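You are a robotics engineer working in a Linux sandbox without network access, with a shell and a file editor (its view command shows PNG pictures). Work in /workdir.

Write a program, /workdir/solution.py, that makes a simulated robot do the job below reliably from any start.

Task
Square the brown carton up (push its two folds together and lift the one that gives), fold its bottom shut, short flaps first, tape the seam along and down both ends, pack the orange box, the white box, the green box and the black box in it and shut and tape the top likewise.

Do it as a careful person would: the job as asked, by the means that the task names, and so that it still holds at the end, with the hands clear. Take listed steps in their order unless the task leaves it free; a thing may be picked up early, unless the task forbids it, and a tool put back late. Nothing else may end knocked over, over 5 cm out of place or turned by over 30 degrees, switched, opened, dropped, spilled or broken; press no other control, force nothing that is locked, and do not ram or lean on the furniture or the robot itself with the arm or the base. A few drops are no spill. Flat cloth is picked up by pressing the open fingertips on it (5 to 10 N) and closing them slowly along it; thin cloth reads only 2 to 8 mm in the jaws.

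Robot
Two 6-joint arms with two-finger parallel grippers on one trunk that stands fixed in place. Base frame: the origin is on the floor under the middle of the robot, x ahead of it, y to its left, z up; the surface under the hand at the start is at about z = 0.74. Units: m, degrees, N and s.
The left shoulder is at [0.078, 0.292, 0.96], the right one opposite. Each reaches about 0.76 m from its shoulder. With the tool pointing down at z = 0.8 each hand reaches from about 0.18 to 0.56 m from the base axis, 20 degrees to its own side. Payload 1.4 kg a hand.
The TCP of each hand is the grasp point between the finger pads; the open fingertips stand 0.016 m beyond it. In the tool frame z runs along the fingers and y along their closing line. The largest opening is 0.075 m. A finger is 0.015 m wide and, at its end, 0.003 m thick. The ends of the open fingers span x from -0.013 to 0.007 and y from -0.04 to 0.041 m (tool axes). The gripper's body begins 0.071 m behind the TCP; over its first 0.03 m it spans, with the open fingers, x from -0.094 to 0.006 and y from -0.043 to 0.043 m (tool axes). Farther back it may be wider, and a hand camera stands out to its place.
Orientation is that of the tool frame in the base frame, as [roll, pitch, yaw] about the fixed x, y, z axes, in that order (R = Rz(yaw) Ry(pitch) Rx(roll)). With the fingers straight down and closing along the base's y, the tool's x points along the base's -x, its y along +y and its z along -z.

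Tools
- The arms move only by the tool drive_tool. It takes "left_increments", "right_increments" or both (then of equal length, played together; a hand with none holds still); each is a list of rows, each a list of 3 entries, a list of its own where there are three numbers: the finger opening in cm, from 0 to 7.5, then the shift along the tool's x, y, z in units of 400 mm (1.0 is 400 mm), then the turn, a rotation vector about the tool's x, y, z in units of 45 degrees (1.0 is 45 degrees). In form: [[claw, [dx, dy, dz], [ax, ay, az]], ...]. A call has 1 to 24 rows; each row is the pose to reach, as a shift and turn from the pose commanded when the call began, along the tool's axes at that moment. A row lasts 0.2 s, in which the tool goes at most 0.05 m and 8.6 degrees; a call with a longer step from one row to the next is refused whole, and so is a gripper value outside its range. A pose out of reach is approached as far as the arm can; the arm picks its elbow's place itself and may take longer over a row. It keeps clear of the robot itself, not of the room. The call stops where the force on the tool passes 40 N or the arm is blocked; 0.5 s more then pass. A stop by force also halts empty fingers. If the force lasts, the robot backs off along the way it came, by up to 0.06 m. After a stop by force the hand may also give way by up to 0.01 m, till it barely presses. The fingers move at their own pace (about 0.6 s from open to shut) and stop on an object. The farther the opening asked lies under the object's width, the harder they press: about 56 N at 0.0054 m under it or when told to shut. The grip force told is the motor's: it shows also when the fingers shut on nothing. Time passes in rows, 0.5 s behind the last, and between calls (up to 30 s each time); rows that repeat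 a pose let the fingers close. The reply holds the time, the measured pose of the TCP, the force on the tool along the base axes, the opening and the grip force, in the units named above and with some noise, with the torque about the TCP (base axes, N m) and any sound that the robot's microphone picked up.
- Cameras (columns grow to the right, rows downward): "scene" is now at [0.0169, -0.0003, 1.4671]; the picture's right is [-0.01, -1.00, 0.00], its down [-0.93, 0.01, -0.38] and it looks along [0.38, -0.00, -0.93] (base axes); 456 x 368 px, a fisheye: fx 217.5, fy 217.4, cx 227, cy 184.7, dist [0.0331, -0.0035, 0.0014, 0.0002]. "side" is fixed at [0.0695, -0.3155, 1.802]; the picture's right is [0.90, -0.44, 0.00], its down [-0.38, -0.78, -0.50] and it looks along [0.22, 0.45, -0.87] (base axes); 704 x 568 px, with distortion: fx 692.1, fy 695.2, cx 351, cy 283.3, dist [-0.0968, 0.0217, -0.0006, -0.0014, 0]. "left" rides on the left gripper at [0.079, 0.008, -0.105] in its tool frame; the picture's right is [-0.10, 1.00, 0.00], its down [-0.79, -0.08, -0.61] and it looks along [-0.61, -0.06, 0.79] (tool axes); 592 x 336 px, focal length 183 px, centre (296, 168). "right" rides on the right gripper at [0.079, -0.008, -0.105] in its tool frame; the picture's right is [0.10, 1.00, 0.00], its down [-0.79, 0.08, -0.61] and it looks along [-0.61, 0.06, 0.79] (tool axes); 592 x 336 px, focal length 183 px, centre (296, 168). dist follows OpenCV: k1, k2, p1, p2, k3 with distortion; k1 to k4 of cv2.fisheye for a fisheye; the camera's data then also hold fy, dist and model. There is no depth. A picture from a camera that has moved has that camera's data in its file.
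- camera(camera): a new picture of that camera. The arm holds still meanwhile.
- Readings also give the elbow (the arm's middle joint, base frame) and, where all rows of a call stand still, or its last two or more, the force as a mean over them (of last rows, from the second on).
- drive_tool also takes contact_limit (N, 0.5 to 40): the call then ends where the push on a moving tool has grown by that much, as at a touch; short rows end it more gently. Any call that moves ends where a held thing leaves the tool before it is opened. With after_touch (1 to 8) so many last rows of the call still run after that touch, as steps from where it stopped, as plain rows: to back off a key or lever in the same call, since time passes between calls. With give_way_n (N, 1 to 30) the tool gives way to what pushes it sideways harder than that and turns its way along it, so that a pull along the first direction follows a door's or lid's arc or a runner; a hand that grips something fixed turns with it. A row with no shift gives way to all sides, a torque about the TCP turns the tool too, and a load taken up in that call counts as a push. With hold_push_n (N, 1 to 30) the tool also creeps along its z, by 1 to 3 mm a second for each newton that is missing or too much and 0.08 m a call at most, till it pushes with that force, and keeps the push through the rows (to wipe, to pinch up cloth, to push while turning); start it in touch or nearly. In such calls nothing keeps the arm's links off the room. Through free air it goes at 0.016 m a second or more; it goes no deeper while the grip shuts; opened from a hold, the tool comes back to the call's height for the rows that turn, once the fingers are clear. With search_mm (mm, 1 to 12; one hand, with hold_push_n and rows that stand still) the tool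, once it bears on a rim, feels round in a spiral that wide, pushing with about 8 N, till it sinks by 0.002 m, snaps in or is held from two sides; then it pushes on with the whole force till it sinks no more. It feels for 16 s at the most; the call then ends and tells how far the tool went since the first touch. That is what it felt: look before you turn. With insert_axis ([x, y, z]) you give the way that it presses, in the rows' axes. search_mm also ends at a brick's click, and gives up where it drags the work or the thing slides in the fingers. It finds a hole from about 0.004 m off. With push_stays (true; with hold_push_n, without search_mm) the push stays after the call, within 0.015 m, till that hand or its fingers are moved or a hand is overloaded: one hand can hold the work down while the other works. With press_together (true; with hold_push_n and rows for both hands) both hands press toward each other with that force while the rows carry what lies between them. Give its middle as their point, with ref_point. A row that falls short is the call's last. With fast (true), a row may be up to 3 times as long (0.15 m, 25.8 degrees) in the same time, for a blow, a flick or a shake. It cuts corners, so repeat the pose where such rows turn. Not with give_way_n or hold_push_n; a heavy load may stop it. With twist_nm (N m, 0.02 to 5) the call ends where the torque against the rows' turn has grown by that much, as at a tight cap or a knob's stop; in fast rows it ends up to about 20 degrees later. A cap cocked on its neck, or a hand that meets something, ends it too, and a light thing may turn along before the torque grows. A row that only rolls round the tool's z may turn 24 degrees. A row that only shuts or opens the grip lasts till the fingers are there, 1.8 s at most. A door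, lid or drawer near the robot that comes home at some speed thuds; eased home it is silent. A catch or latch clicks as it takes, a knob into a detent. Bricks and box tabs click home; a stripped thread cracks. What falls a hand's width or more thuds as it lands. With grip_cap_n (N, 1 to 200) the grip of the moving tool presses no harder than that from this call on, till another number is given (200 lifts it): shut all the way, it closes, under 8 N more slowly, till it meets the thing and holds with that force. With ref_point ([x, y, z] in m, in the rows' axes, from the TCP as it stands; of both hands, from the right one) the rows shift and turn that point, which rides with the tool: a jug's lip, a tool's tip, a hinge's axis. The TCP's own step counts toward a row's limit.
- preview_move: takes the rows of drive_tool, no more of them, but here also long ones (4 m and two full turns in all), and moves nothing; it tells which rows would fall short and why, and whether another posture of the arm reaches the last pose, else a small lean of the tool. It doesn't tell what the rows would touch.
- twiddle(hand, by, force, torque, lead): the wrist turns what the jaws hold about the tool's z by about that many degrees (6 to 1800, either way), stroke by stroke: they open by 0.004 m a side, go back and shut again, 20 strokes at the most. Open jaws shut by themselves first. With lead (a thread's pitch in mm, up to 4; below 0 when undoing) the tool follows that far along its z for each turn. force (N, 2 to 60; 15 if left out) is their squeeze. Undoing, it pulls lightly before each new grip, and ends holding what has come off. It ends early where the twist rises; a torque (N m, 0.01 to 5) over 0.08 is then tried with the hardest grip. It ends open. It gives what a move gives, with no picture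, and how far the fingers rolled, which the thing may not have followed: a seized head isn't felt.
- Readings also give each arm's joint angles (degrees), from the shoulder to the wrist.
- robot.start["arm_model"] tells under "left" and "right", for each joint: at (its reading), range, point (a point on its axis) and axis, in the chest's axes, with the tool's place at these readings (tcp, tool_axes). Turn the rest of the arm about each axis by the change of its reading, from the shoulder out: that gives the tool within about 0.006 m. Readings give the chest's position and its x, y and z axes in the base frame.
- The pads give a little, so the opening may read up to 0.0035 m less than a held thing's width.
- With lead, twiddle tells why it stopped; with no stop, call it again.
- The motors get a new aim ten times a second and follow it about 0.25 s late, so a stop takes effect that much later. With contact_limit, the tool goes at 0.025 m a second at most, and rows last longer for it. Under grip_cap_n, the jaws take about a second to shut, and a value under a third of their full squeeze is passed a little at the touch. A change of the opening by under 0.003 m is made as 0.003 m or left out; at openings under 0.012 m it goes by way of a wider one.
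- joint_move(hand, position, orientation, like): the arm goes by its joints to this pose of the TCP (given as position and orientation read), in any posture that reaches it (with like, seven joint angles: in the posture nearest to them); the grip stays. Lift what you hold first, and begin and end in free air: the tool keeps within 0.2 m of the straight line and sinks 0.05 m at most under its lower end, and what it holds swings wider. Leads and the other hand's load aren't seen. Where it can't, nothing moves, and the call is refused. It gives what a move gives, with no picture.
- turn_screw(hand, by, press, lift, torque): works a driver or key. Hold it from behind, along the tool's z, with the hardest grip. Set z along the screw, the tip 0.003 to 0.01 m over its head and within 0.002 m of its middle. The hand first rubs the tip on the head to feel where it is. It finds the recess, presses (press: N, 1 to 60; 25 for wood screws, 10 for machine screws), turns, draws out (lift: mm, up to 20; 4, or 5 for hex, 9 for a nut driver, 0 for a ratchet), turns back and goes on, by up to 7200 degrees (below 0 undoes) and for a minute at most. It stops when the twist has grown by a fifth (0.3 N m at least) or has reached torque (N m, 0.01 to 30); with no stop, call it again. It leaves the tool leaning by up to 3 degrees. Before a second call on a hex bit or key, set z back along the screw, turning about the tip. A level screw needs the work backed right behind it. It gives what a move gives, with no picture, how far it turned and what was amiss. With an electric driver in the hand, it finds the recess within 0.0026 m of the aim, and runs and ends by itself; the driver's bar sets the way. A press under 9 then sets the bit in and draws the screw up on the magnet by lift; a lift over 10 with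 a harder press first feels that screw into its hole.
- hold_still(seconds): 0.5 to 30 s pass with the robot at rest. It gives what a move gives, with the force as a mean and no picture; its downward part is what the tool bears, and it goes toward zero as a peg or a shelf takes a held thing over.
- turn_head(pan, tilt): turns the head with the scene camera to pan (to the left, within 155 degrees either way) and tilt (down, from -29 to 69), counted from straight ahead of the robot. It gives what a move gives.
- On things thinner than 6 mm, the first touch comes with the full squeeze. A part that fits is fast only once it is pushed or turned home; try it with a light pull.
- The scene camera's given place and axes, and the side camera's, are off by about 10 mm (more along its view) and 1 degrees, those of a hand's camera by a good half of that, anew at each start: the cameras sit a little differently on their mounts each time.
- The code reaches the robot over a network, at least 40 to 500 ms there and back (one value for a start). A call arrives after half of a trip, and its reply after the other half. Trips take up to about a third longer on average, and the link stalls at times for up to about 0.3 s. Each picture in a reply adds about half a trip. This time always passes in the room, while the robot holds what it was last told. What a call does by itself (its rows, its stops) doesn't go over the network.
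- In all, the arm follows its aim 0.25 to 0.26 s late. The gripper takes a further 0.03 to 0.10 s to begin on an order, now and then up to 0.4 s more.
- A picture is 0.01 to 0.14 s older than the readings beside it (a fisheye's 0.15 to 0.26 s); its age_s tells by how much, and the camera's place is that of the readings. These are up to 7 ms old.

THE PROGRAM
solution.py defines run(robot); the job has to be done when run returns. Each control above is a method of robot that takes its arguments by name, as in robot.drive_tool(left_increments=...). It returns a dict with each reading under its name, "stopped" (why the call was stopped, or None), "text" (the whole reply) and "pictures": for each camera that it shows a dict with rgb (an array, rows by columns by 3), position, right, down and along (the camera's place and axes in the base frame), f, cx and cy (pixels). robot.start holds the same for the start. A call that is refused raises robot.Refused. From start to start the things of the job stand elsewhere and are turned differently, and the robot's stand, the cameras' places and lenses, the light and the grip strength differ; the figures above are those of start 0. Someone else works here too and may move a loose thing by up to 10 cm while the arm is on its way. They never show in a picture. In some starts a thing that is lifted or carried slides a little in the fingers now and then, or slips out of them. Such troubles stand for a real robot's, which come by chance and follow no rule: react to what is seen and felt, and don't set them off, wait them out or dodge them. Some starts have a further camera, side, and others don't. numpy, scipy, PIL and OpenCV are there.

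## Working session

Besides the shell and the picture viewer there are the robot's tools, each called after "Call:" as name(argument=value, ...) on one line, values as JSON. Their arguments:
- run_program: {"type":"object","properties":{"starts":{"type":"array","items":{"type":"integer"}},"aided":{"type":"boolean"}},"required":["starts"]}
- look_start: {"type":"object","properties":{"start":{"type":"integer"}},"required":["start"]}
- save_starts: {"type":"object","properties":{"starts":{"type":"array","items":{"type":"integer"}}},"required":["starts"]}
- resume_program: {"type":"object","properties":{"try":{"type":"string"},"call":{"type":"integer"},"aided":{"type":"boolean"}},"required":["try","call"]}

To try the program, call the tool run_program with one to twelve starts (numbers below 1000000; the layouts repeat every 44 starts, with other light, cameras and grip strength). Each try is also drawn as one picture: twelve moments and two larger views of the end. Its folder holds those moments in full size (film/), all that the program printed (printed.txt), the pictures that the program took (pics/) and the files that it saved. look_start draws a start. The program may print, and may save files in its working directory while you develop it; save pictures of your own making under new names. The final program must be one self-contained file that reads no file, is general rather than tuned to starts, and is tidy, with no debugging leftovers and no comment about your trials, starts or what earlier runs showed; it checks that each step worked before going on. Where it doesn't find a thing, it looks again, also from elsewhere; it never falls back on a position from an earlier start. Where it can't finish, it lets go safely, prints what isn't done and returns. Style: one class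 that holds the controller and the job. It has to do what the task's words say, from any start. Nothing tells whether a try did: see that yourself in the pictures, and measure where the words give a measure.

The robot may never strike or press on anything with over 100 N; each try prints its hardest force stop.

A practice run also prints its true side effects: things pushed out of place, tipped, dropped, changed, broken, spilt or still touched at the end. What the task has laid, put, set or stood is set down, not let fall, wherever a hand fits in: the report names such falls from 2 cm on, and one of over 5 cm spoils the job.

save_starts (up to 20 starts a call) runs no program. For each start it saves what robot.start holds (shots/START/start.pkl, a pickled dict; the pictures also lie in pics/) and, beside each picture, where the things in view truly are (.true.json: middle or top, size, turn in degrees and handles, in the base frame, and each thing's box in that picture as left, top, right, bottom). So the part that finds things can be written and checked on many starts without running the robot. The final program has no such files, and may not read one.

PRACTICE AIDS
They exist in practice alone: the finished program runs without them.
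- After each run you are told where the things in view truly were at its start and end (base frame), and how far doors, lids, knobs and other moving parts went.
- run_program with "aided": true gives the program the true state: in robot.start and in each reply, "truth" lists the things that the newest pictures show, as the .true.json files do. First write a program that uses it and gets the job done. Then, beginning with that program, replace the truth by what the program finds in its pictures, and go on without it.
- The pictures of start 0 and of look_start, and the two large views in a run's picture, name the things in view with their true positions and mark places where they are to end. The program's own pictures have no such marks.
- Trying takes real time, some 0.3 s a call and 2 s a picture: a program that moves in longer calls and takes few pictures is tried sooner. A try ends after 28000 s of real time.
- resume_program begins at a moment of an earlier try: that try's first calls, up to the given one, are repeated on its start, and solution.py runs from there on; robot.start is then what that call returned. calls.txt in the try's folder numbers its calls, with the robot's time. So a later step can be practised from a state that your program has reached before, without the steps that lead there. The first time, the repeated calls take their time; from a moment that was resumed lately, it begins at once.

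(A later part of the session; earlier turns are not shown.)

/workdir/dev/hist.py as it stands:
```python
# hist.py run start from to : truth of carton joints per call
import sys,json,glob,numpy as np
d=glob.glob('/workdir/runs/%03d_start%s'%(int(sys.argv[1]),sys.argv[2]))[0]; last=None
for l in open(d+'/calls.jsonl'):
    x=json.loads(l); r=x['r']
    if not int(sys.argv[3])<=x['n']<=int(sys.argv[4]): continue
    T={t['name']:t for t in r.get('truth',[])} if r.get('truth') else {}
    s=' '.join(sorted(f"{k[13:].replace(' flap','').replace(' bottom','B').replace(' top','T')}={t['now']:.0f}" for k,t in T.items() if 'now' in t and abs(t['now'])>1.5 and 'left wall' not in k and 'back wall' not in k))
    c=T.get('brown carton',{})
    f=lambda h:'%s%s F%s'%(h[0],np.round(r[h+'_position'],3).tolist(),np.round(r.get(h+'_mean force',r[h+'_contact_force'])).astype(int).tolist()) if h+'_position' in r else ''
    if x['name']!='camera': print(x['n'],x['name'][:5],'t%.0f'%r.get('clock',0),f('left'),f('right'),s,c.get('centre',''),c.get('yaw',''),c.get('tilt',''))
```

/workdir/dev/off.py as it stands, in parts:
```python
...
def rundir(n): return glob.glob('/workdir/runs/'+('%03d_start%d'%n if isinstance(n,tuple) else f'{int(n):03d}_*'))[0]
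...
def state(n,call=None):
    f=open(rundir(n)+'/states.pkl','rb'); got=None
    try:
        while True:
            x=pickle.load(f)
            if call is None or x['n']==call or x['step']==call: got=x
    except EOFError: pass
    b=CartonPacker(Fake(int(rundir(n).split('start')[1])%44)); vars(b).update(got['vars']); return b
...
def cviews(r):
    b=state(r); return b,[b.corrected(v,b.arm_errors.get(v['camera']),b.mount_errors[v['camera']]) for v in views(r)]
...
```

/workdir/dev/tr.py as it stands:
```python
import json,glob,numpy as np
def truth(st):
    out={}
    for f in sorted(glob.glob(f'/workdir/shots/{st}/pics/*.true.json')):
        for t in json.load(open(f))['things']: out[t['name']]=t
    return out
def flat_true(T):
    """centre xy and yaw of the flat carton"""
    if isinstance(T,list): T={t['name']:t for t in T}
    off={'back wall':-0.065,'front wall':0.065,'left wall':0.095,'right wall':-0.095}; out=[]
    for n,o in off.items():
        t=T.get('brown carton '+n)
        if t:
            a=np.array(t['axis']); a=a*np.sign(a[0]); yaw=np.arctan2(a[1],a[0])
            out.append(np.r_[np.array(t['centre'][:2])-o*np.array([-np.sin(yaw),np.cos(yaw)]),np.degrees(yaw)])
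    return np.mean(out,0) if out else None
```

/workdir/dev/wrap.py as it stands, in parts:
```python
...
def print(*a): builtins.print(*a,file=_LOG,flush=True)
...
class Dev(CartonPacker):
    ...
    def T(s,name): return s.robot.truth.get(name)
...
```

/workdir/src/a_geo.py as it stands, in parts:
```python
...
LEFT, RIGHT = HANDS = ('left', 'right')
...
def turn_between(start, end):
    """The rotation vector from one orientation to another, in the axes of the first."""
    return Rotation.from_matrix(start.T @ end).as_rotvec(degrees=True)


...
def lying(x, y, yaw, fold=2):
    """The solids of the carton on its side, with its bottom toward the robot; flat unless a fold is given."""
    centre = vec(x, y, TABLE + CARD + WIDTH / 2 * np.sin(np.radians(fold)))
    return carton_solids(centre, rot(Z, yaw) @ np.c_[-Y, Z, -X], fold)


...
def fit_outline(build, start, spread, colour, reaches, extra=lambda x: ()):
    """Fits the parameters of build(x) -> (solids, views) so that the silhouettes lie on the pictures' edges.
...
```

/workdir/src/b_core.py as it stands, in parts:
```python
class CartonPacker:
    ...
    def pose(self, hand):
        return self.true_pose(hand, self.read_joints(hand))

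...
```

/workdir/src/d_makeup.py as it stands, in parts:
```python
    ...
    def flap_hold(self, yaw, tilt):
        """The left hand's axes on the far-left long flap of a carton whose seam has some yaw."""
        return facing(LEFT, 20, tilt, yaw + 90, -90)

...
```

```bash
cd /workdir; cat > /tmp/t.py <<'E'
exec(open('/workdir/dev/off.py').read())
for r,lo,hi in (((65,1),201,208),((65,26),225,233),((59,26),228,238)):
  b=state(r)
  for l in open(rundir(r)+'/calls.jsonl'):
    x=json.loads(l); b.reading=R=x['r']
    if lo<=x['n']<=hi and 'left_position' in R:
        p,A=b.pose(LEFT); T={t['name'][13:]:t for t in R.get('truth') or []}
        print(x['n'],p.round(3),turn_between(b.flap_hold(-26,-7),A).round(1),[(k,t.get('now'),t['centre']) for k,t in T.items() if k in('right wall','back bottom flap','back wall','')])
E
python3 /tmp/t.py; grep -n "def stand_up" -A28 /tmp/src_ctx8/d_makeup.py
```

```text
201 [0.275 0.03  0.916] [-26.8 -26.9  77. ] [('', None, [0.364, -0.539, 0.757]), ('back bottom flap', -28.6, [0.284, 0.02, 0.905]), ('back wall', 85.8, [0.357, 0.02, 0.881]), ('right wall', 94.2, [0.349, -0.082, 0.815])]
202 [0.426 0.068 0.975] [0.6 0.7 0.5] [('', None, [0.364, -0.539, 0.757]), ('back bottom flap', -11.0, [0.429, 0.06, 0.956]), ('back wall', 89.2, [0.424, 0.061, 0.877]), ('right wall', 90.8, [0.48, -0.043, 0.867])]
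203 [0.431 0.067 0.958] [-0.1 -0.2  0.3] [('', None, [0.364, -0.539, 0.757]), ('back bottom flap', -8.8, [0.435, 0.059, 0.939]), ('back wall', 94.3, [0.43, 0.059, 0.86]), ('right wall', 85.7, [0.483, -0.041, 0.853])]
204 [0.433 0.067 0.955] [-0.3 -0.7  0.3] [('', None, [0.364, -0.539, 0.757]), ('back bottom flap', -7.9, [0.437, 0.059, 0.936]), ('back wall', 96.5, [0.433, 0.058, 0.858]), ('right wall', 83.5, [0.484, -0.041, 0.852])]
205 [0.434 0.066 0.953] [-0.3 -0.9  0.3] [('', None, [0.364, -0.539, 0.757]), ('back bottom flap', -7.6, [0.438, 0.059, 0.935]), ('back wall', 97.4, [0.435, 0.057, 0.856]), ('right wall', 82.6, [0.485, -0.041, 0.852])]
206 [0.433 0.067 0.95 ] [-0.4 -0.7  0.2] [('', None, [0.364, -0.539, 0.757]), ('back bottom flap', -6.6, [0.437, 0.06, 0.932]), ('back wall', 98.2, [0.434, 0.057, 0.854]), ('right wall', 81.8, [0.484, -0.04, 0.851])]
207 [0.433 0.067 0.948] [-0.5 -0.5  0.2] [('', None, [0.364, -0.539, 0.757]), ('back bottom flap', -7.9, [0.435, 0.064, 0.93]), ('back wall', 98.2, [0.433, 0.059, 0.851]), ('right wall', 81.8, [0.484, -0.038, 0.851])]
208 [0.419 0.085 1.01 ] [-0.2 -1.2 -0.4] [('', None, [0.364, -0.539, 0.757]), ('back bottom flap', -7.9, [0.435, 0.064, 0.93]), ('back wall', 98.2, [0.433, 0.059, 0.851]), ('right wall', 81.8, [0.484, -0.038, 0.851])]
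225 [ 0.31  -0.008  0.916] [-27.7 -26.7  75.4] [('', None, [0.364, -0.463, 0.757]), ('back bottom flap', -30.3, [0.323, -0.019, 0.907]), ('back wall', 86.9, [0.395, -0.017, 0.882]), ('right wall', 93.1, [0.39, -0.118, 0.816])]
226 [0.428 0.058 0.976] [0.6 0.7 0.5] [('', None, [0.364, -0.463, 0.757]), ('back bottom flap', -12.3, [0.436, 0.05, 0.959]), ('back wall', 89.2, [0.432, 0.052, 0.88]), ('right wall', 90.8, [0.488, -0.052, 0.869])]
227 [0.434 0.058 0.955] [-0.3 -0.4  0.2] [('', None, [0.364, -0.463, 0.757]), ('back bottom flap', -8.7, [0.443, 0.051, 0.937]), ('back wall', 96.4, [0.44, 0.051, 0.859]), ('right wall', 83.6, [0.491, -0.048, 0.853])]
228 [0.435 0.057 0.953] [-0.4 -0.9  0.1] [('', None, [0.364, -0.463, 0.757]), ('back bottom flap', -7.9, [0.445, 0.051, 0.935]), ('back wall', 98.3, [0.442, 0.05, 0.857]), ('right wall', 81.7, [0.492, -0.048, 0.853])]
229 [0.436 0.057 0.951] [-0.6 -1.1  0.1] [('', None, [0.364, -0.463, 0.757]), ('back bottom flap', -7.2, [0.446, 0.051, 0.933]), ('back wall', 99.1, [0.443, 0.049, 0.855]), ('right wall', 80.9, [0.492, -0.048, 0.852])]
230 [0.436 0.057 0.949] [-0.7 -1.3  0.1] [('', None, [0.364, -0.463, 0.757]), ('back bottom flap', -6.5, [0.446, 0.051, 0.932]), ('back wall', 99.4, [0.443, 0.049, 0.853]), ('right wall', 80.6, [0.492, -0.048, 0.851])]
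231 [0.435 0.057 0.948] [-0.6 -1.3 -0.1] [('', None, [0.364, -0.463, 0.757]), ('back bottom flap', -6.5, [0.445, 0.051, 0.931]), ('back wall', 99.6, [0.443, 0.049, 0.853]), ('right wall', 80.4, [0.492, -0.048, 0.851])]
232 [0.434 0.057 0.945] [-0.4 -0.8 -0.1] [('', None, [0.364, -0.463, 0.757]), ('back bottom flap', -8.9, [0.445, 0.055, 0.93]), ('back wall', 99.5, [0.443, 0.051, 0.851]), ('right wall', 80.5, [0.492, -0.046, 0.851])]
233 [0.418 0.071 1.008] [-0.3 -1.4 -0.2] [('', None, [0.364, -0.463, 0.757]), ('back bottom flap', -8.9, [0.445, 0.055, 0.93]), ('back wall', 99.5, [0.443, 0.051, 0.851]), ('right wall', 80.5, [0.492, -0.046, 0.851])]
228 [0.263 0.046 0.961] [-24.8 -24.4  76.9] [('', None, [0.409, 0.329, 0.769]), ('back bottom flap', 0.0, [0.295, 0.022, 0.875]), ('back wall', 87.9, [0.374, 0.02, 0.875])]
229 [0.287 0.037 0.875] [-26.3 -24.3  76.9] [('', None, [0.409, 0.329, 0.769]), ('back bottom flap', 0.0, [0.295, 0.022, 0.875]), ('back wall', 87.9, [0.374, 0.02, 0.875])]
230 [0.302 0.031 0.917] [-27.3 -26.5  76.6] [('', None, [0.409, 0.329, 0.769]), ('back bottom flap', -21.6, [0.317, 0.019, 0.909]), ('back wall', 87.0, [0.391, 0.021, 0.885])]
231 [0.429 0.058 0.977] [0.7 0.3 0.5] [('', None, [0.409, 0.329, 0.769]), ('back bottom flap', -7.7, [0.436, 0.05, 0.959]), ('back wall', 89.2, [0.431, 0.048, 0.881])]
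232 [0.428 0.057 0.956] [0.1 0.7 0.4] [('', None, [0.409, 0.329, 0.769]), ('back bottom flap', -7.7, [0.437, 0.051, 0.939]), ('back wall', 89.2, [0.431, 0.051, 0.86])]
233 [0.431 0.056 0.953] [-0.1  0.   0.5] [('', None, [0.409, 0.329, 0.769]), ('back bottom flap', -7.3, [0.44, 0.05, 0.936]), ('back wall', 91.3, [0.435, 0.049, 0.857])]
234 [0.432 0.056 0.951] [-0.3 -0.2  0.4] [('', None, [0.409, 0.329, 0.769]), ('back bottom flap', -6.5, [0.441, 0.051, 0.934]), ('back wall', 92.3, [0.436, 0.049, 0.855])]
235 [0.431 0.056 0.95 ] [-0.2 -0.3  0.4] [('', None, [0.409, 0.329, 0.769]), ('back bottom flap', -6.5, [0.44, 0.051, 0.934]), ('back wall', 92.4, [0.436, 0.049, 0.855])]
236 [0.43  0.056 0.949] [-0.3  0.   0.2] [('', None, [0.409, 0.329, 0.769]), ('back bottom flap', -6.5, [0.433, 0.055, 0.93]), ('back wall', 92.6, [0.432, 0.051, 0.851])]
237 [0.418 0.071 1.009] [-0.4 -1.2 -0.3] [('', None, [0.409, 0.329, 0.769]), ('back bottom flap', -6.5, [0.433, 0.055, 0.93]), ('back wall', 92.6, [0.432, 0.051, 0.851])]
238 [0.166 0.525 1.011] [-30.4  -4.7 -82.9] [('', None, [0.409, 0.329, 0.769])]
101:    def stand_up(self, tube, spot):
102-        """Lifts the lying tube by its upper bottom flap, so that it hangs bottom up, and stands it on a spot."""
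103-        x, y, yaw = tube
104-        frame = rot(Z, yaw)
105-        wall = vec(x, y, TABLE + 0.006 + WIDTH)
106-        grasp = wall + frame @ (0.025 - HINGES[0] - FLAP, 0.01, 0)
107-        axes = self.flap_hold(yaw - 90, 50)
108-        before = grasp - 0.03 * axes[:, 2]
109-        self.swing(left=(before + 0.07 * Z, axes, OPEN))
110-        self.move([(before, axes), (grasp, axes)], step=0.02, hold=1)
111-        rise = frame @ (0.01, 0, 0.034)
112-        self.move([(grasp + rise * share, axes, OPEN * (1 - share)) for share in np.arange(1, 7) / 6], hold=3)
113-        self.show(('grasped', self.opening(LEFT)))
114-        end = vec(*spot[:2], 0) + rot(Z, spot[2]) @ (0.012, WIDTH / 2 + 0.003, 0)
115-        start = (grasp + rise) * (1, 1, 0)
116-        self.move([(start + (end - start) * share + height * Z, self.flap_hold(yaw - 90 + (spot[2] + 90 - yaw) * turn, tilt))
117-                   for share, turn, height, tilt in ((0, 0, 0.965, 45), (0.15, 0, 1.0, 30), (0.45, 0.2, 1.005, 12),
118-                                                     (0.85, 0.7, 0.99, -3), (1, 1, 0.975, -8))], step=0.02, hold=1)
119-        self.move((end + 0.955 * Z, self.flap_hold(spot[2], -7)), step=0.006)
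120-        print('lowered', self.lower(LEFT, 0.021))
121-        self.show('down')
122-        self.grip(LEFT, 4)
123-        self.move(self.shifted(LEFT, -0.07 * self.aim[LEFT][1][:, 2]))
124-
125-    def turn_over(self, carton, spot):
126-        """Pinches the long walls off centre, lifts till the carton swings round, and rolls it onto its bottom."""
127-        back, above = 0.045, 0.078
128-        half, height = LENGTH / 2 + CARD, 2 * HINGES[0] + CARD / 2 + FLAP
129-
```

```bash
cd /workdir; cat dev/tr.py dev/mock.py; python3 dev/hist.py 65 1 45 56 | cut -c1-150; grep -a '"n": 5[0-2],' runs/065_start1/calls.jsonl | python3 -c "
import sys,json
for l in sys.stdin:
    x=json.loads(l); print(x['n'],[(t['name'],t['centre'],t['yaw']) for t in x['r'].get('truth',[]) if 'white box' in t['name']])"
```

```text
import json,glob,numpy as np
def truth(st):
    out={}
    for f in sorted(glob.glob(f'/workdir/shots/{st}/pics/*.true.json')):
        for t in json.load(open(f))['things']: out[t['name']]=t
    return out
def flat_true(T):
    """centre xy and yaw of the flat carton"""
    if isinstance(T,list): T={t['name']:t for t in T}
    off={'back wall':-0.065,'front wall':0.065,'left wall':0.095,'right wall':-0.095}; out=[]
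    for n,o in off.items():
        t=T.get('brown carton '+n)
        if t:
            a=np.array(t['axis']); a=a*np.sign(a[0]); yaw=np.arctan2(a[1],a[0])
            out.append(np.r_[np.array(t['centre'][:2])-o*np.array([-np.sin(yaw),np.cos(yaw)]),np.degrees(yaw)])
    return np.mean(out,0) if out else None
exec(open('/workdir/dev/off.py').read())
def mocked(st=26):
    b=CartonPacker(Fake(st)); b.low=[]
    def play(rows,**k):
        for h in rows:
            m=min(min(*(q-RANGES[:,0]),*(RANGES[:,1]-q),inverse(h,*forward(h,q))[1]) for q,c in rows[h]); b.low.append((round(m,1),h,rows[h][-1][0].round()))
            p,R=forward(h,rows[h][-1][0]); b.command[h]=(p,R)
            b.reading=dict(b.reading); b.reading[h+'_position']=p; b.reading[h+'_orientation']=Rotation.from_matrix(R).as_euler('xyz',degrees=True)
    b.play=play; b.show=b.gun_show=b.look=b.wait=lambda *a:None; b.park(*HANDS)
    def rep(t): print(t,[min((x for x in b.low if x[1]==h),key=lambda x:x[0],default=None) for h in HANDS]); b.low.clear()
    b.rep=rep; return b
from scipy.spatial import ConvexHull
def sdist(P,S):
    e=ConvexHull(S).equations; return (P@e[:,:3].T+e[:,3]).max(1).min()
def hgap(pl,pr,ol=0,orr=0):
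    a=min(sdist(placed(hand_points(ol),*pl[:2]),placed(s,*pr[:2])) for s in hand_solids(orr))
    return round(1000*min(a,min(sdist(placed(hand_points(orr),*pr[:2]),placed(s,*pl[:2])) for s in hand_solids(ol))))
def sgap(p,solids,o=0): return round(1000*min(sdist(placed(hand_points(o),*p[:2]),s) for s in solids))
def plate(p): return sgap(p,[block((0,-0.4,0.86),(0.16,0.4,0.9))])
45 drive t75 l[0.164, 0.522, 1.014] F[-1, -1, -1] r[0.36, -0.302, 0.784] F[-2, 0, 0] right wall=2 [0.332, 0.031, 0.742] -108.0 0
46 drive t76 l[0.164, 0.522, 1.014] F[-1, -1, -1] r[0.359, -0.301, 0.776] F[-1, 0, 2] right wall=2 [0.332, 0.031, 0.742] -108.0 0
47 drive t78 l[0.164, 0.522, 1.014] F[0, 0, 0] r[0.361, -0.301, 0.774] F[0, 0, 1] right wall=2 [0.332, 0.031, 0.742] -108.0 0
48 drive t80 l[0.164, 0.522, 1.014] F[-1, 0, 0] r[0.366, -0.302, 0.887] F[0, 0, -1] right wall=2 [0.332, 0.031, 0.742] -108.0 0
49 drive t83 l[0.164, 0.522, 1.014] F[0, 0, 0] r[0.161, -0.524, 1.014] F[-1, 0, 0]  [0.332, 0.031, 0.742] -108.0 0
51 drive t88 l[0.164, 0.522, 1.014] F[0, 0, 0] r[0.511, -0.082, 0.892] F[-1, 0, 1] right wall=2 [0.332, 0.031, 0.742] -108.0 0
53 drive t90 l[0.164, 0.522, 1.014] F[0, 0, 0] r[0.52, -0.081, 0.822] F[-5, -2, 0] right wall=2 [0.332, 0.031, 0.742] -108.0 0
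54 drive t91 l[0.164, 0.522, 1.014] F[0, 0, 1] r[0.523, -0.079, 0.798] F[-5, -2, 1] right wall=2 [0.332, 0.031, 0.742] -108.0 0
55 drive t92 l[0.164, 0.522, 1.014] F[0, 0, 1] r[0.524, -0.078, 0.795] F[-4, -2, 0] right wall=2 [0.332, 0.031, 0.742] -108.0 0
56 drive t94 l[0.164, 0.522, 1.014] F[0, 0, -1] r[0.524, -0.079, 0.772] F[-1, 0, 1] right wall=2 [0.332, 0.031, 0.742] -108.0 0
50 [('white box', [0.522, -0.072, 0.757], 25.0)]
51 [('white box', [0.522, -0.072, 0.757], 25.0)]
52 [('white box', [0.522, -0.072, 0.757], 25.0)]
```

```bash
cd /workdir; cat > /tmp/t.py <<'E'
import json
for l in open('/workdir/runs/065_start1/calls.jsonl'):
    x=json.loads(l); r=x['r']
    if 52<=x['n']<=64: print(x['n'],x['name'],r.get('right_position'),r.get('right_grip_width'),r.get('right_contact_force'),[(t['centre'],t['yaw']) for t in r.get('truth',[]) if 'white box' in t['name']])
E
python3 /tmp/t.py; cat > dev/cal.py <<'E'
# cal.py run : calibration quality of each start (flat position in scene view, hand views of the flat vs truth)
exec(open('/workdir/dev/off.py').read())
for d in sorted(glob.glob('/workdir/runs/%03d_*'%int(sys.argv[1]))):
    r=(int(sys.argv[1]),int(d.split('start')[1])); b,vs=cviews(r); out=[]
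    for v in vs:
        if 'survey' in v['why'] or 'find_flat' in v['why']:
            t=flat_true(v['truth'])
            if t is None or v['n']>60: continue
            p=fit_outline(lambda x:(lying(*x),[v]),t,(0.02,0.02,5),'brown',(10,6,3,2))[0]
            out.append(v['camera'][0]+'%d,%d,%.1f'%(*((p-t)[:2]*1000).round(),p[2]-t[2]))
    print(r,*out)
E
python3 dev/cal.py 65
```

```text
52 camera None None None [([0.522, -0.072, 0.757], 25.0)]
53 drive_tool [0.5203, -0.0812, 0.8221] 0.0664 [-4.6, -2.0, -0.2] [([0.526, -0.068, 0.757], 25.0)]
54 drive_tool [0.5233, -0.0791, 0.7979] 0.0664 [-5.0, -1.8, 1.0] [([0.593, -0.015, 0.757], 28.0)]
55 drive_tool [0.5245, -0.0784, 0.7952] 0.0664 [-4.3, -1.8, 0.0] [([0.593, -0.015, 0.757], 28.0)]
56 drive_tool [0.5241, -0.0786, 0.7716] 0.0664 [-0.7, -0.1, 1.0] [([0.593, -0.015, 0.757], 28.0)]
57 drive_tool [0.5237, -0.0788, 0.7712] 0.0 [0.7, -0.5, 0.1] [([0.593, -0.015, 0.757], 28.0)]
58 drive_tool [0.5229, -0.0784, 0.7687] 0.0751 [1.6, 0.1, -0.9] [([0.593, -0.015, 0.757], 28.0)]
59 drive_tool [0.5168, -0.0825, 0.8812] 0.0751 [0.8, 0.5, -1.5] [([0.593, -0.015, 0.757], 28.0)]
60 drive_tool [0.1628, -0.5208, 1.0128] 0.0751 [1.5, -0.5, 0.9] [([0.593, -0.015, 0.757], 28.0)]
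61 camera None None None [([0.593, -0.015, 0.757], 28.0)]
62 drive_tool [0.5664, -0.0321, 0.8812] 0.0661 [-4.4, -2.7, 0.2] [([0.593, -0.015, 0.757], 28.0)]
63 camera None None None [([0.593, -0.015, 0.757], 28.0)]
64 drive_tool [0.5931, -0.0217, 0.8128] 0.0661 [-0.1, -0.4, 1.0] [([0.593, -0.015, 0.757], 28.0)]
(65, 0) s-25,-9,-0.1 l9,6,-0.3 l11,2,-0.2 l17,-33,0.9 s-26,-9,-0.2 l9,6,-0.2 l10,1,-0.4 l10,-7,-0.4 s-25,-9,-0.1 l9,6,-0.3 l10,1,-0.3 l9,-7,-0.5
(65, 1) l3,0,-0.1 l4,-1,-0.4 l5,0,-0.3 l4,-1,-0.2 l5,0,-0.1 r5,-1,-0.3 r5,0,-0.1 r5,0,-0.4 r4,-1,-0.1 r5,-1,-0.3
(65, 2) s-9,7,-0.2 l-25,10,-1.1 l-16,40,-2.5 l-7,36,-0.4 l0,14,-0.6 l19,12,-0.5 l-9,12,-0.8 s-9,7,-0.2 l-20,11,-0.7 l-15,39,-2.4 l-7,37,-0.3 l1,15,-0.5 l20,13,-0.5 l-7,10,-0.9 s-9,7,-0.0 l-20,10,-0.8 l-16,39,-2.5 l-7,36,-0.3 l1,15,-0.4 l20,12,-0.4 l-6,11,-0.8
(65, 26) l-1,0,-0.2 l0,0,-0.4 l0,1,-0.1 l0,1,-0.2 l0,1,-0.3 l1,1,0.3 l1,1,-0.2 r1,0,-0.1 r1,2,-0.0 r1,1,-0.1 r0,1,-0.1 r0,1,-0.2 r1,0,-0.5 r0,1,-0.4
```

```bash
cd /workdir; python3 dev/hist.py 65 1 250 260 | cut -c1-220;  python3 dev/hist.py 65 26 278 287 | cut -c1-220; python3 dev/hist.py 65 26 570 586 | cut -c1-220
```

```text
251 drive t465 l[0.451, 0.124, 1.022] F[-4, 0, -2] r[0.362, -0.11, 1.018] F[1, 0, 0] backB=-12 frontB=-6 leftB=99 right wall=87 rightB=96 [0.367, -0.048, 0.851] -25.0 90
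252 drive t466 l[0.439, 0.103, 0.947] F[0, 0, 1] r[0.367, -0.092, 0.936] F[0, 0, 1] backB=-12 frontB=-6 leftB=99 right wall=87 rightB=96 [0.367, -0.048, 0.851] -25.0 90
254 drive t468 l[0.431, 0.086, 0.943] F[4, 1, 0] r[0.372, -0.076, 0.935] F[-2, -1, 0] backB=-11 frontB=-6 leftB=99 right wall=87 rightB=96 [0.366, -0.05, 0.851] -25.0 89
255 drive t469 l[0.433, 0.087, 0.95] F[3, 1, 0] r[0.377, -0.075, 0.936] F[1, 0, -2] backB=-10 frontB=-5 leftB=99 right wall=87 rightB=96 [0.366, -0.05, 0.851] -25.0 89
256 drive t470 l[0.436, 0.088, 0.953] F[-2, 0, 0] r[0.378, -0.075, 0.938] F[-2, 0, -1] backB=-10 frontB=-5 leftB=99 right wall=87 rightB=96 [0.367, -0.049, 0.851] -25.0 89
257 drive t471 l[0.432, 0.088, 0.952] F[3, 0, -1] r[0.378, -0.075, 0.938] F[0, -1, -2] backB=-10 frontB=-5 leftB=99 right wall=87 rightB=96 [0.367, -0.049, 0.851] -25.0 89
258 drive t473 l[0.42, 0.062, 0.944] F[6, 6, 2] r[0.386, -0.051, 0.941] F[-5, -6, 3] backB=19 frontB=26 frontT=2 leftB=99 right wall=87 rightB=96 [0.365, -0.054, 0.851] -24.0 90
259 drive t475 l[0.416, 0.049, 0.929] F[4, 6, 1] r[0.387, -0.041, 0.923] F[-4, -5, 2] backB=8 frontB=67 frontT=11 leftB=99 right wall=87 rightB=96 [0.357, -0.07, 0.85] -24.0 86
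260 drive t477 l[0.417, 0.066, 0.989] F[-1, 0, -2] r[0.391, -0.036, 0.93] F[-1, -1, 2] backB=4 frontB=49 frontT=2 leftB=98 right wall=87 rightB=96 [0.364, -0.054, 0.851] -24.0 90
278 drive t550 l[0.451, 0.098, 0.943] F[-1, 0, 1] r[0.36, -0.096, 0.953] F[0, -1, 2] backB=-13 frontB=-9 leftB=105 right wall=87 rightB=106 [0.373, -0.056, 0.851] -25.0 90
280 drive t552 l[0.443, 0.081, 0.939] F[3, 0, -1] r[0.366, -0.079, 0.952] F[-2, -1, 1] backB=-12 frontB=-9 leftB=103 right wall=87 rightB=103 [0.373, -0.057, 0.851] -25.0 90
281 drive t553 l[0.446, 0.082, 0.946] F[0, 0, -1] r[0.371, -0.079, 0.956] F[0, 0, -1] backB=-11 frontB=-8 leftB=103 right wall=87 rightB=103 [0.373, -0.057, 0.851] -25.0 90
282 drive t554 l[0.448, 0.082, 0.949] F[-1, 0, -1] r[0.372, -0.079, 0.959] F[0, 0, -2] backB=-11 frontB=-7 leftB=103 right wall=87 rightB=103 [0.373, -0.056, 0.851] -25.0 90
283 drive t555 l[0.446, 0.082, 0.949] F[4, 1, -1] r[0.372, -0.08, 0.96] F[1, 0, -1] backB=-11 frontB=-7 leftB=103 right wall=87 rightB=103 [0.373, -0.056, 0.851] -25.0 90
284 drive t558 l[0.434, 0.058, 0.938] F[6, 6, 2] r[0.38, -0.054, 0.958] F[-4, -6, 3] backB=20 frontB=23 frontT=2 leftB=103 right wall=87 rightB=103 [0.374, -0.059, 0.851] -24.0 90
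285 drive t560 l[0.426, 0.043, 0.93] F[5, 7, 6] r[0.388, -0.037, 0.946] F[-3, -6, 4] backB=48 frontB=51 frontT=3 leftB=103 right wall=87 rightB=103 [0.373, -0.061, 0.851] -24.0 90
286 drive t563 l[0.415, 0.022, 0.907] F[3, 4, 14] r[0.394, -0.017, 0.916] F[-3, -5, 10] backB=91 backT=-3 frontB=91 frontT=5 leftB=103 right wall=87 rightB=102 [0.372, -0.063, 0.851] -24.0 90
287 hold_ t572 l[0.415, 0.022, 0.907] F[2, 4, 15] r[0.394, -0.017, 0.916] F[-1, -4, 11] backB=91 backT=-3 frontB=91 frontT=5 leftB=103 right wall=87 rightB=102 [0.372, -0.063, 0.851] -24.0 90
570 drive t1061 l[0.337, 0.05, 0.83] F[-5, 3, 32] r[0.338, -0.096, 0.891] F[0, -1, 2] backB=90 frontB=90 leftB=96 leftT=97 right wall=87 rightB=90 rightT=104 [0.364, -0.062, 0.787] 153.0 90
571 drive t1062 l[0.337, 0.05, 0.83] F[-4, 4, 32] r[0.345, -0.081, 0.89] F[-2, 0, 1] backB=90 frontB=90 leftB=96 leftT=97 right wall=87 rightB=90 rightT=104 [0.364, -0.062, 0.787] 153.0 90
572 drive t1063 l[0.337, 0.05, 0.83] F[-5, 5, 32] r[0.35, -0.08, 0.894] F[0, -1, -1] backB=90 frontB=90 leftB=96 leftT=97 right wall=87 rightB=90 rightT=105 [0.364, -0.062, 0.787] 153.0 90
573 drive t1066 l[0.336, 0.046, 0.83] F[-3, 10, 33] r[0.359, -0.055, 0.892] F[-3, -6, 1] backB=90 frontB=90 frontT=21 leftB=96 leftT=97 right wall=87 rightB=90 rightT=105 [0.364, -0.062, 0.787] 153.0 90
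574 drive t1068 l[0.336, 0.047, 0.83] F[-2, 8, 36] r[0.367, -0.037, 0.884] F[-4, -5, 4] backB=90 frontB=90 frontT=46 leftB=96 leftT=97 right wall=87 rightB=90 rightT=105 [0.364, -0.062, 0.787] 153.0 90
575 drive t1071 l[0.338, 0.05, 0.829] F[-4, 4, 36] r[0.373, -0.022, 0.852] F[-5, -11, 17] backB=90 frontB=90 frontT=91 leftB=96 leftT=97 right wall=87 rightB=90 rightT=105 [0.364, -0.062, 0.787] 153.0 90
576 drive t1075 l[0.326, 0.058, 0.945] F[0, -1, -2] r[0.371, -0.023, 0.848] F[-4, -8, 22] backB=90 frontB=90 frontT=91 leftB=96 leftT=98 right wall=87 rightB=90 rightT=92 [0.364, -0.062, 0.787] 153.0 90
577 drive t1078 l[0.449, 0.116, 0.956] F[-4, 0, -1] r[0.371, -0.023, 0.848] F[-2, -8, 22] backB=90 frontB=90 frontT=91 leftB=96 leftT=98 right wall=87 rightB=90 rightT=92 [0.364, -0.062, 0.787] 153.0 90
578 drive t1080 l[0.438, 0.095, 0.876] F[-2, 0, 1] r[0.371, -0.023, 0.848] F[-3, -9, 22] backB=90 frontB=90 frontT=91 leftB=96 leftT=98 right wall=87 rightB=90 rightT=92 [0.364, -0.062, 0.787] 153.0 90
579 drive t1081 l[0.429, 0.079, 0.873] F[4, 0, -1] r[0.371, -0.023, 0.848] F[-3, -8, 22] backB=90 frontB=90 frontT=91 leftB=96 leftT=98 right wall=87 rightB=90 rightT=92 [0.364, -0.062, 0.787] 153.0 90
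580 drive t1082 l[0.431, 0.078, 0.883] F[4, 0, -1] r[0.371, -0.023, 0.848] F[-3, -8, 23] backB=90 frontB=90 frontT=91 leftB=96 leftT=98 right wall=87 rightB=90 rightT=92 [0.364, -0.062, 0.787] 153.0 90
581 drive t1084 l[0.432, 0.078, 0.886] F[2, 0, 0] r[0.371, -0.023, 0.848] F[-4, -8, 22] backB=90 frontB=90 frontT=91 leftB=96 leftT=98 right wall=87 rightB=90 rightT=92 [0.364, -0.062, 0.787] 153.0 90
582 drive t1085 l[0.43, 0.079, 0.884] F[2, 0, 0] r[0.371, -0.023, 0.848] F[-3, -7, 22] backB=90 frontB=90 frontT=91 leftB=96 leftT=98 right wall=87 rightB=90 rightT=92 [0.364, -0.062, 0.787] 153.0 90
583 drive t1087 l[0.419, 0.055, 0.876] F[7, 8, 3] r[0.374, -0.02, 0.85] F[-6, -14, 25] backB=90 backT=22 frontB=90 frontT=91 leftB=96 leftT=98 right wall=87 rightB=90 rightT=92 [0.364, -0.062, 0.787] 153.0 90
584 drive t1089 l[0.411, 0.039, 0.866] F[5, 5, 4] r[0.374, -0.02, 0.851] F[-6, -10, 23] backB=90 backT=53 frontB=90 frontT=91 leftB=96 leftT=98 right wall=87 rightB=90 rightT=92 [0.364, -0.062, 0.787] 153.0 90
585 drive t1092 l[0.398, 0.02, 0.843] F[1, 7, 14] r[0.372, -0.022, 0.849] F[-4, -6, 21] backB=90 backT=90 frontB=90 frontT=91 leftB=96 leftT=98 right wall=87 rightB=90 rightT=92 [0.364, -0.062, 0.787] 153.0 90
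586 hold_ t1101 l[0.398, 0.02, 0.843] F[1, 6, 14] r[0.372, -0.022, 0.849] F[-4, -6, 21] backB=90 backT=90 frontB=90 frontT=91 leftB=96 leftT=98 right wall=87 rightB=90 rightT=92 [0.365, -0.062, 0.787] 153.0 90
```

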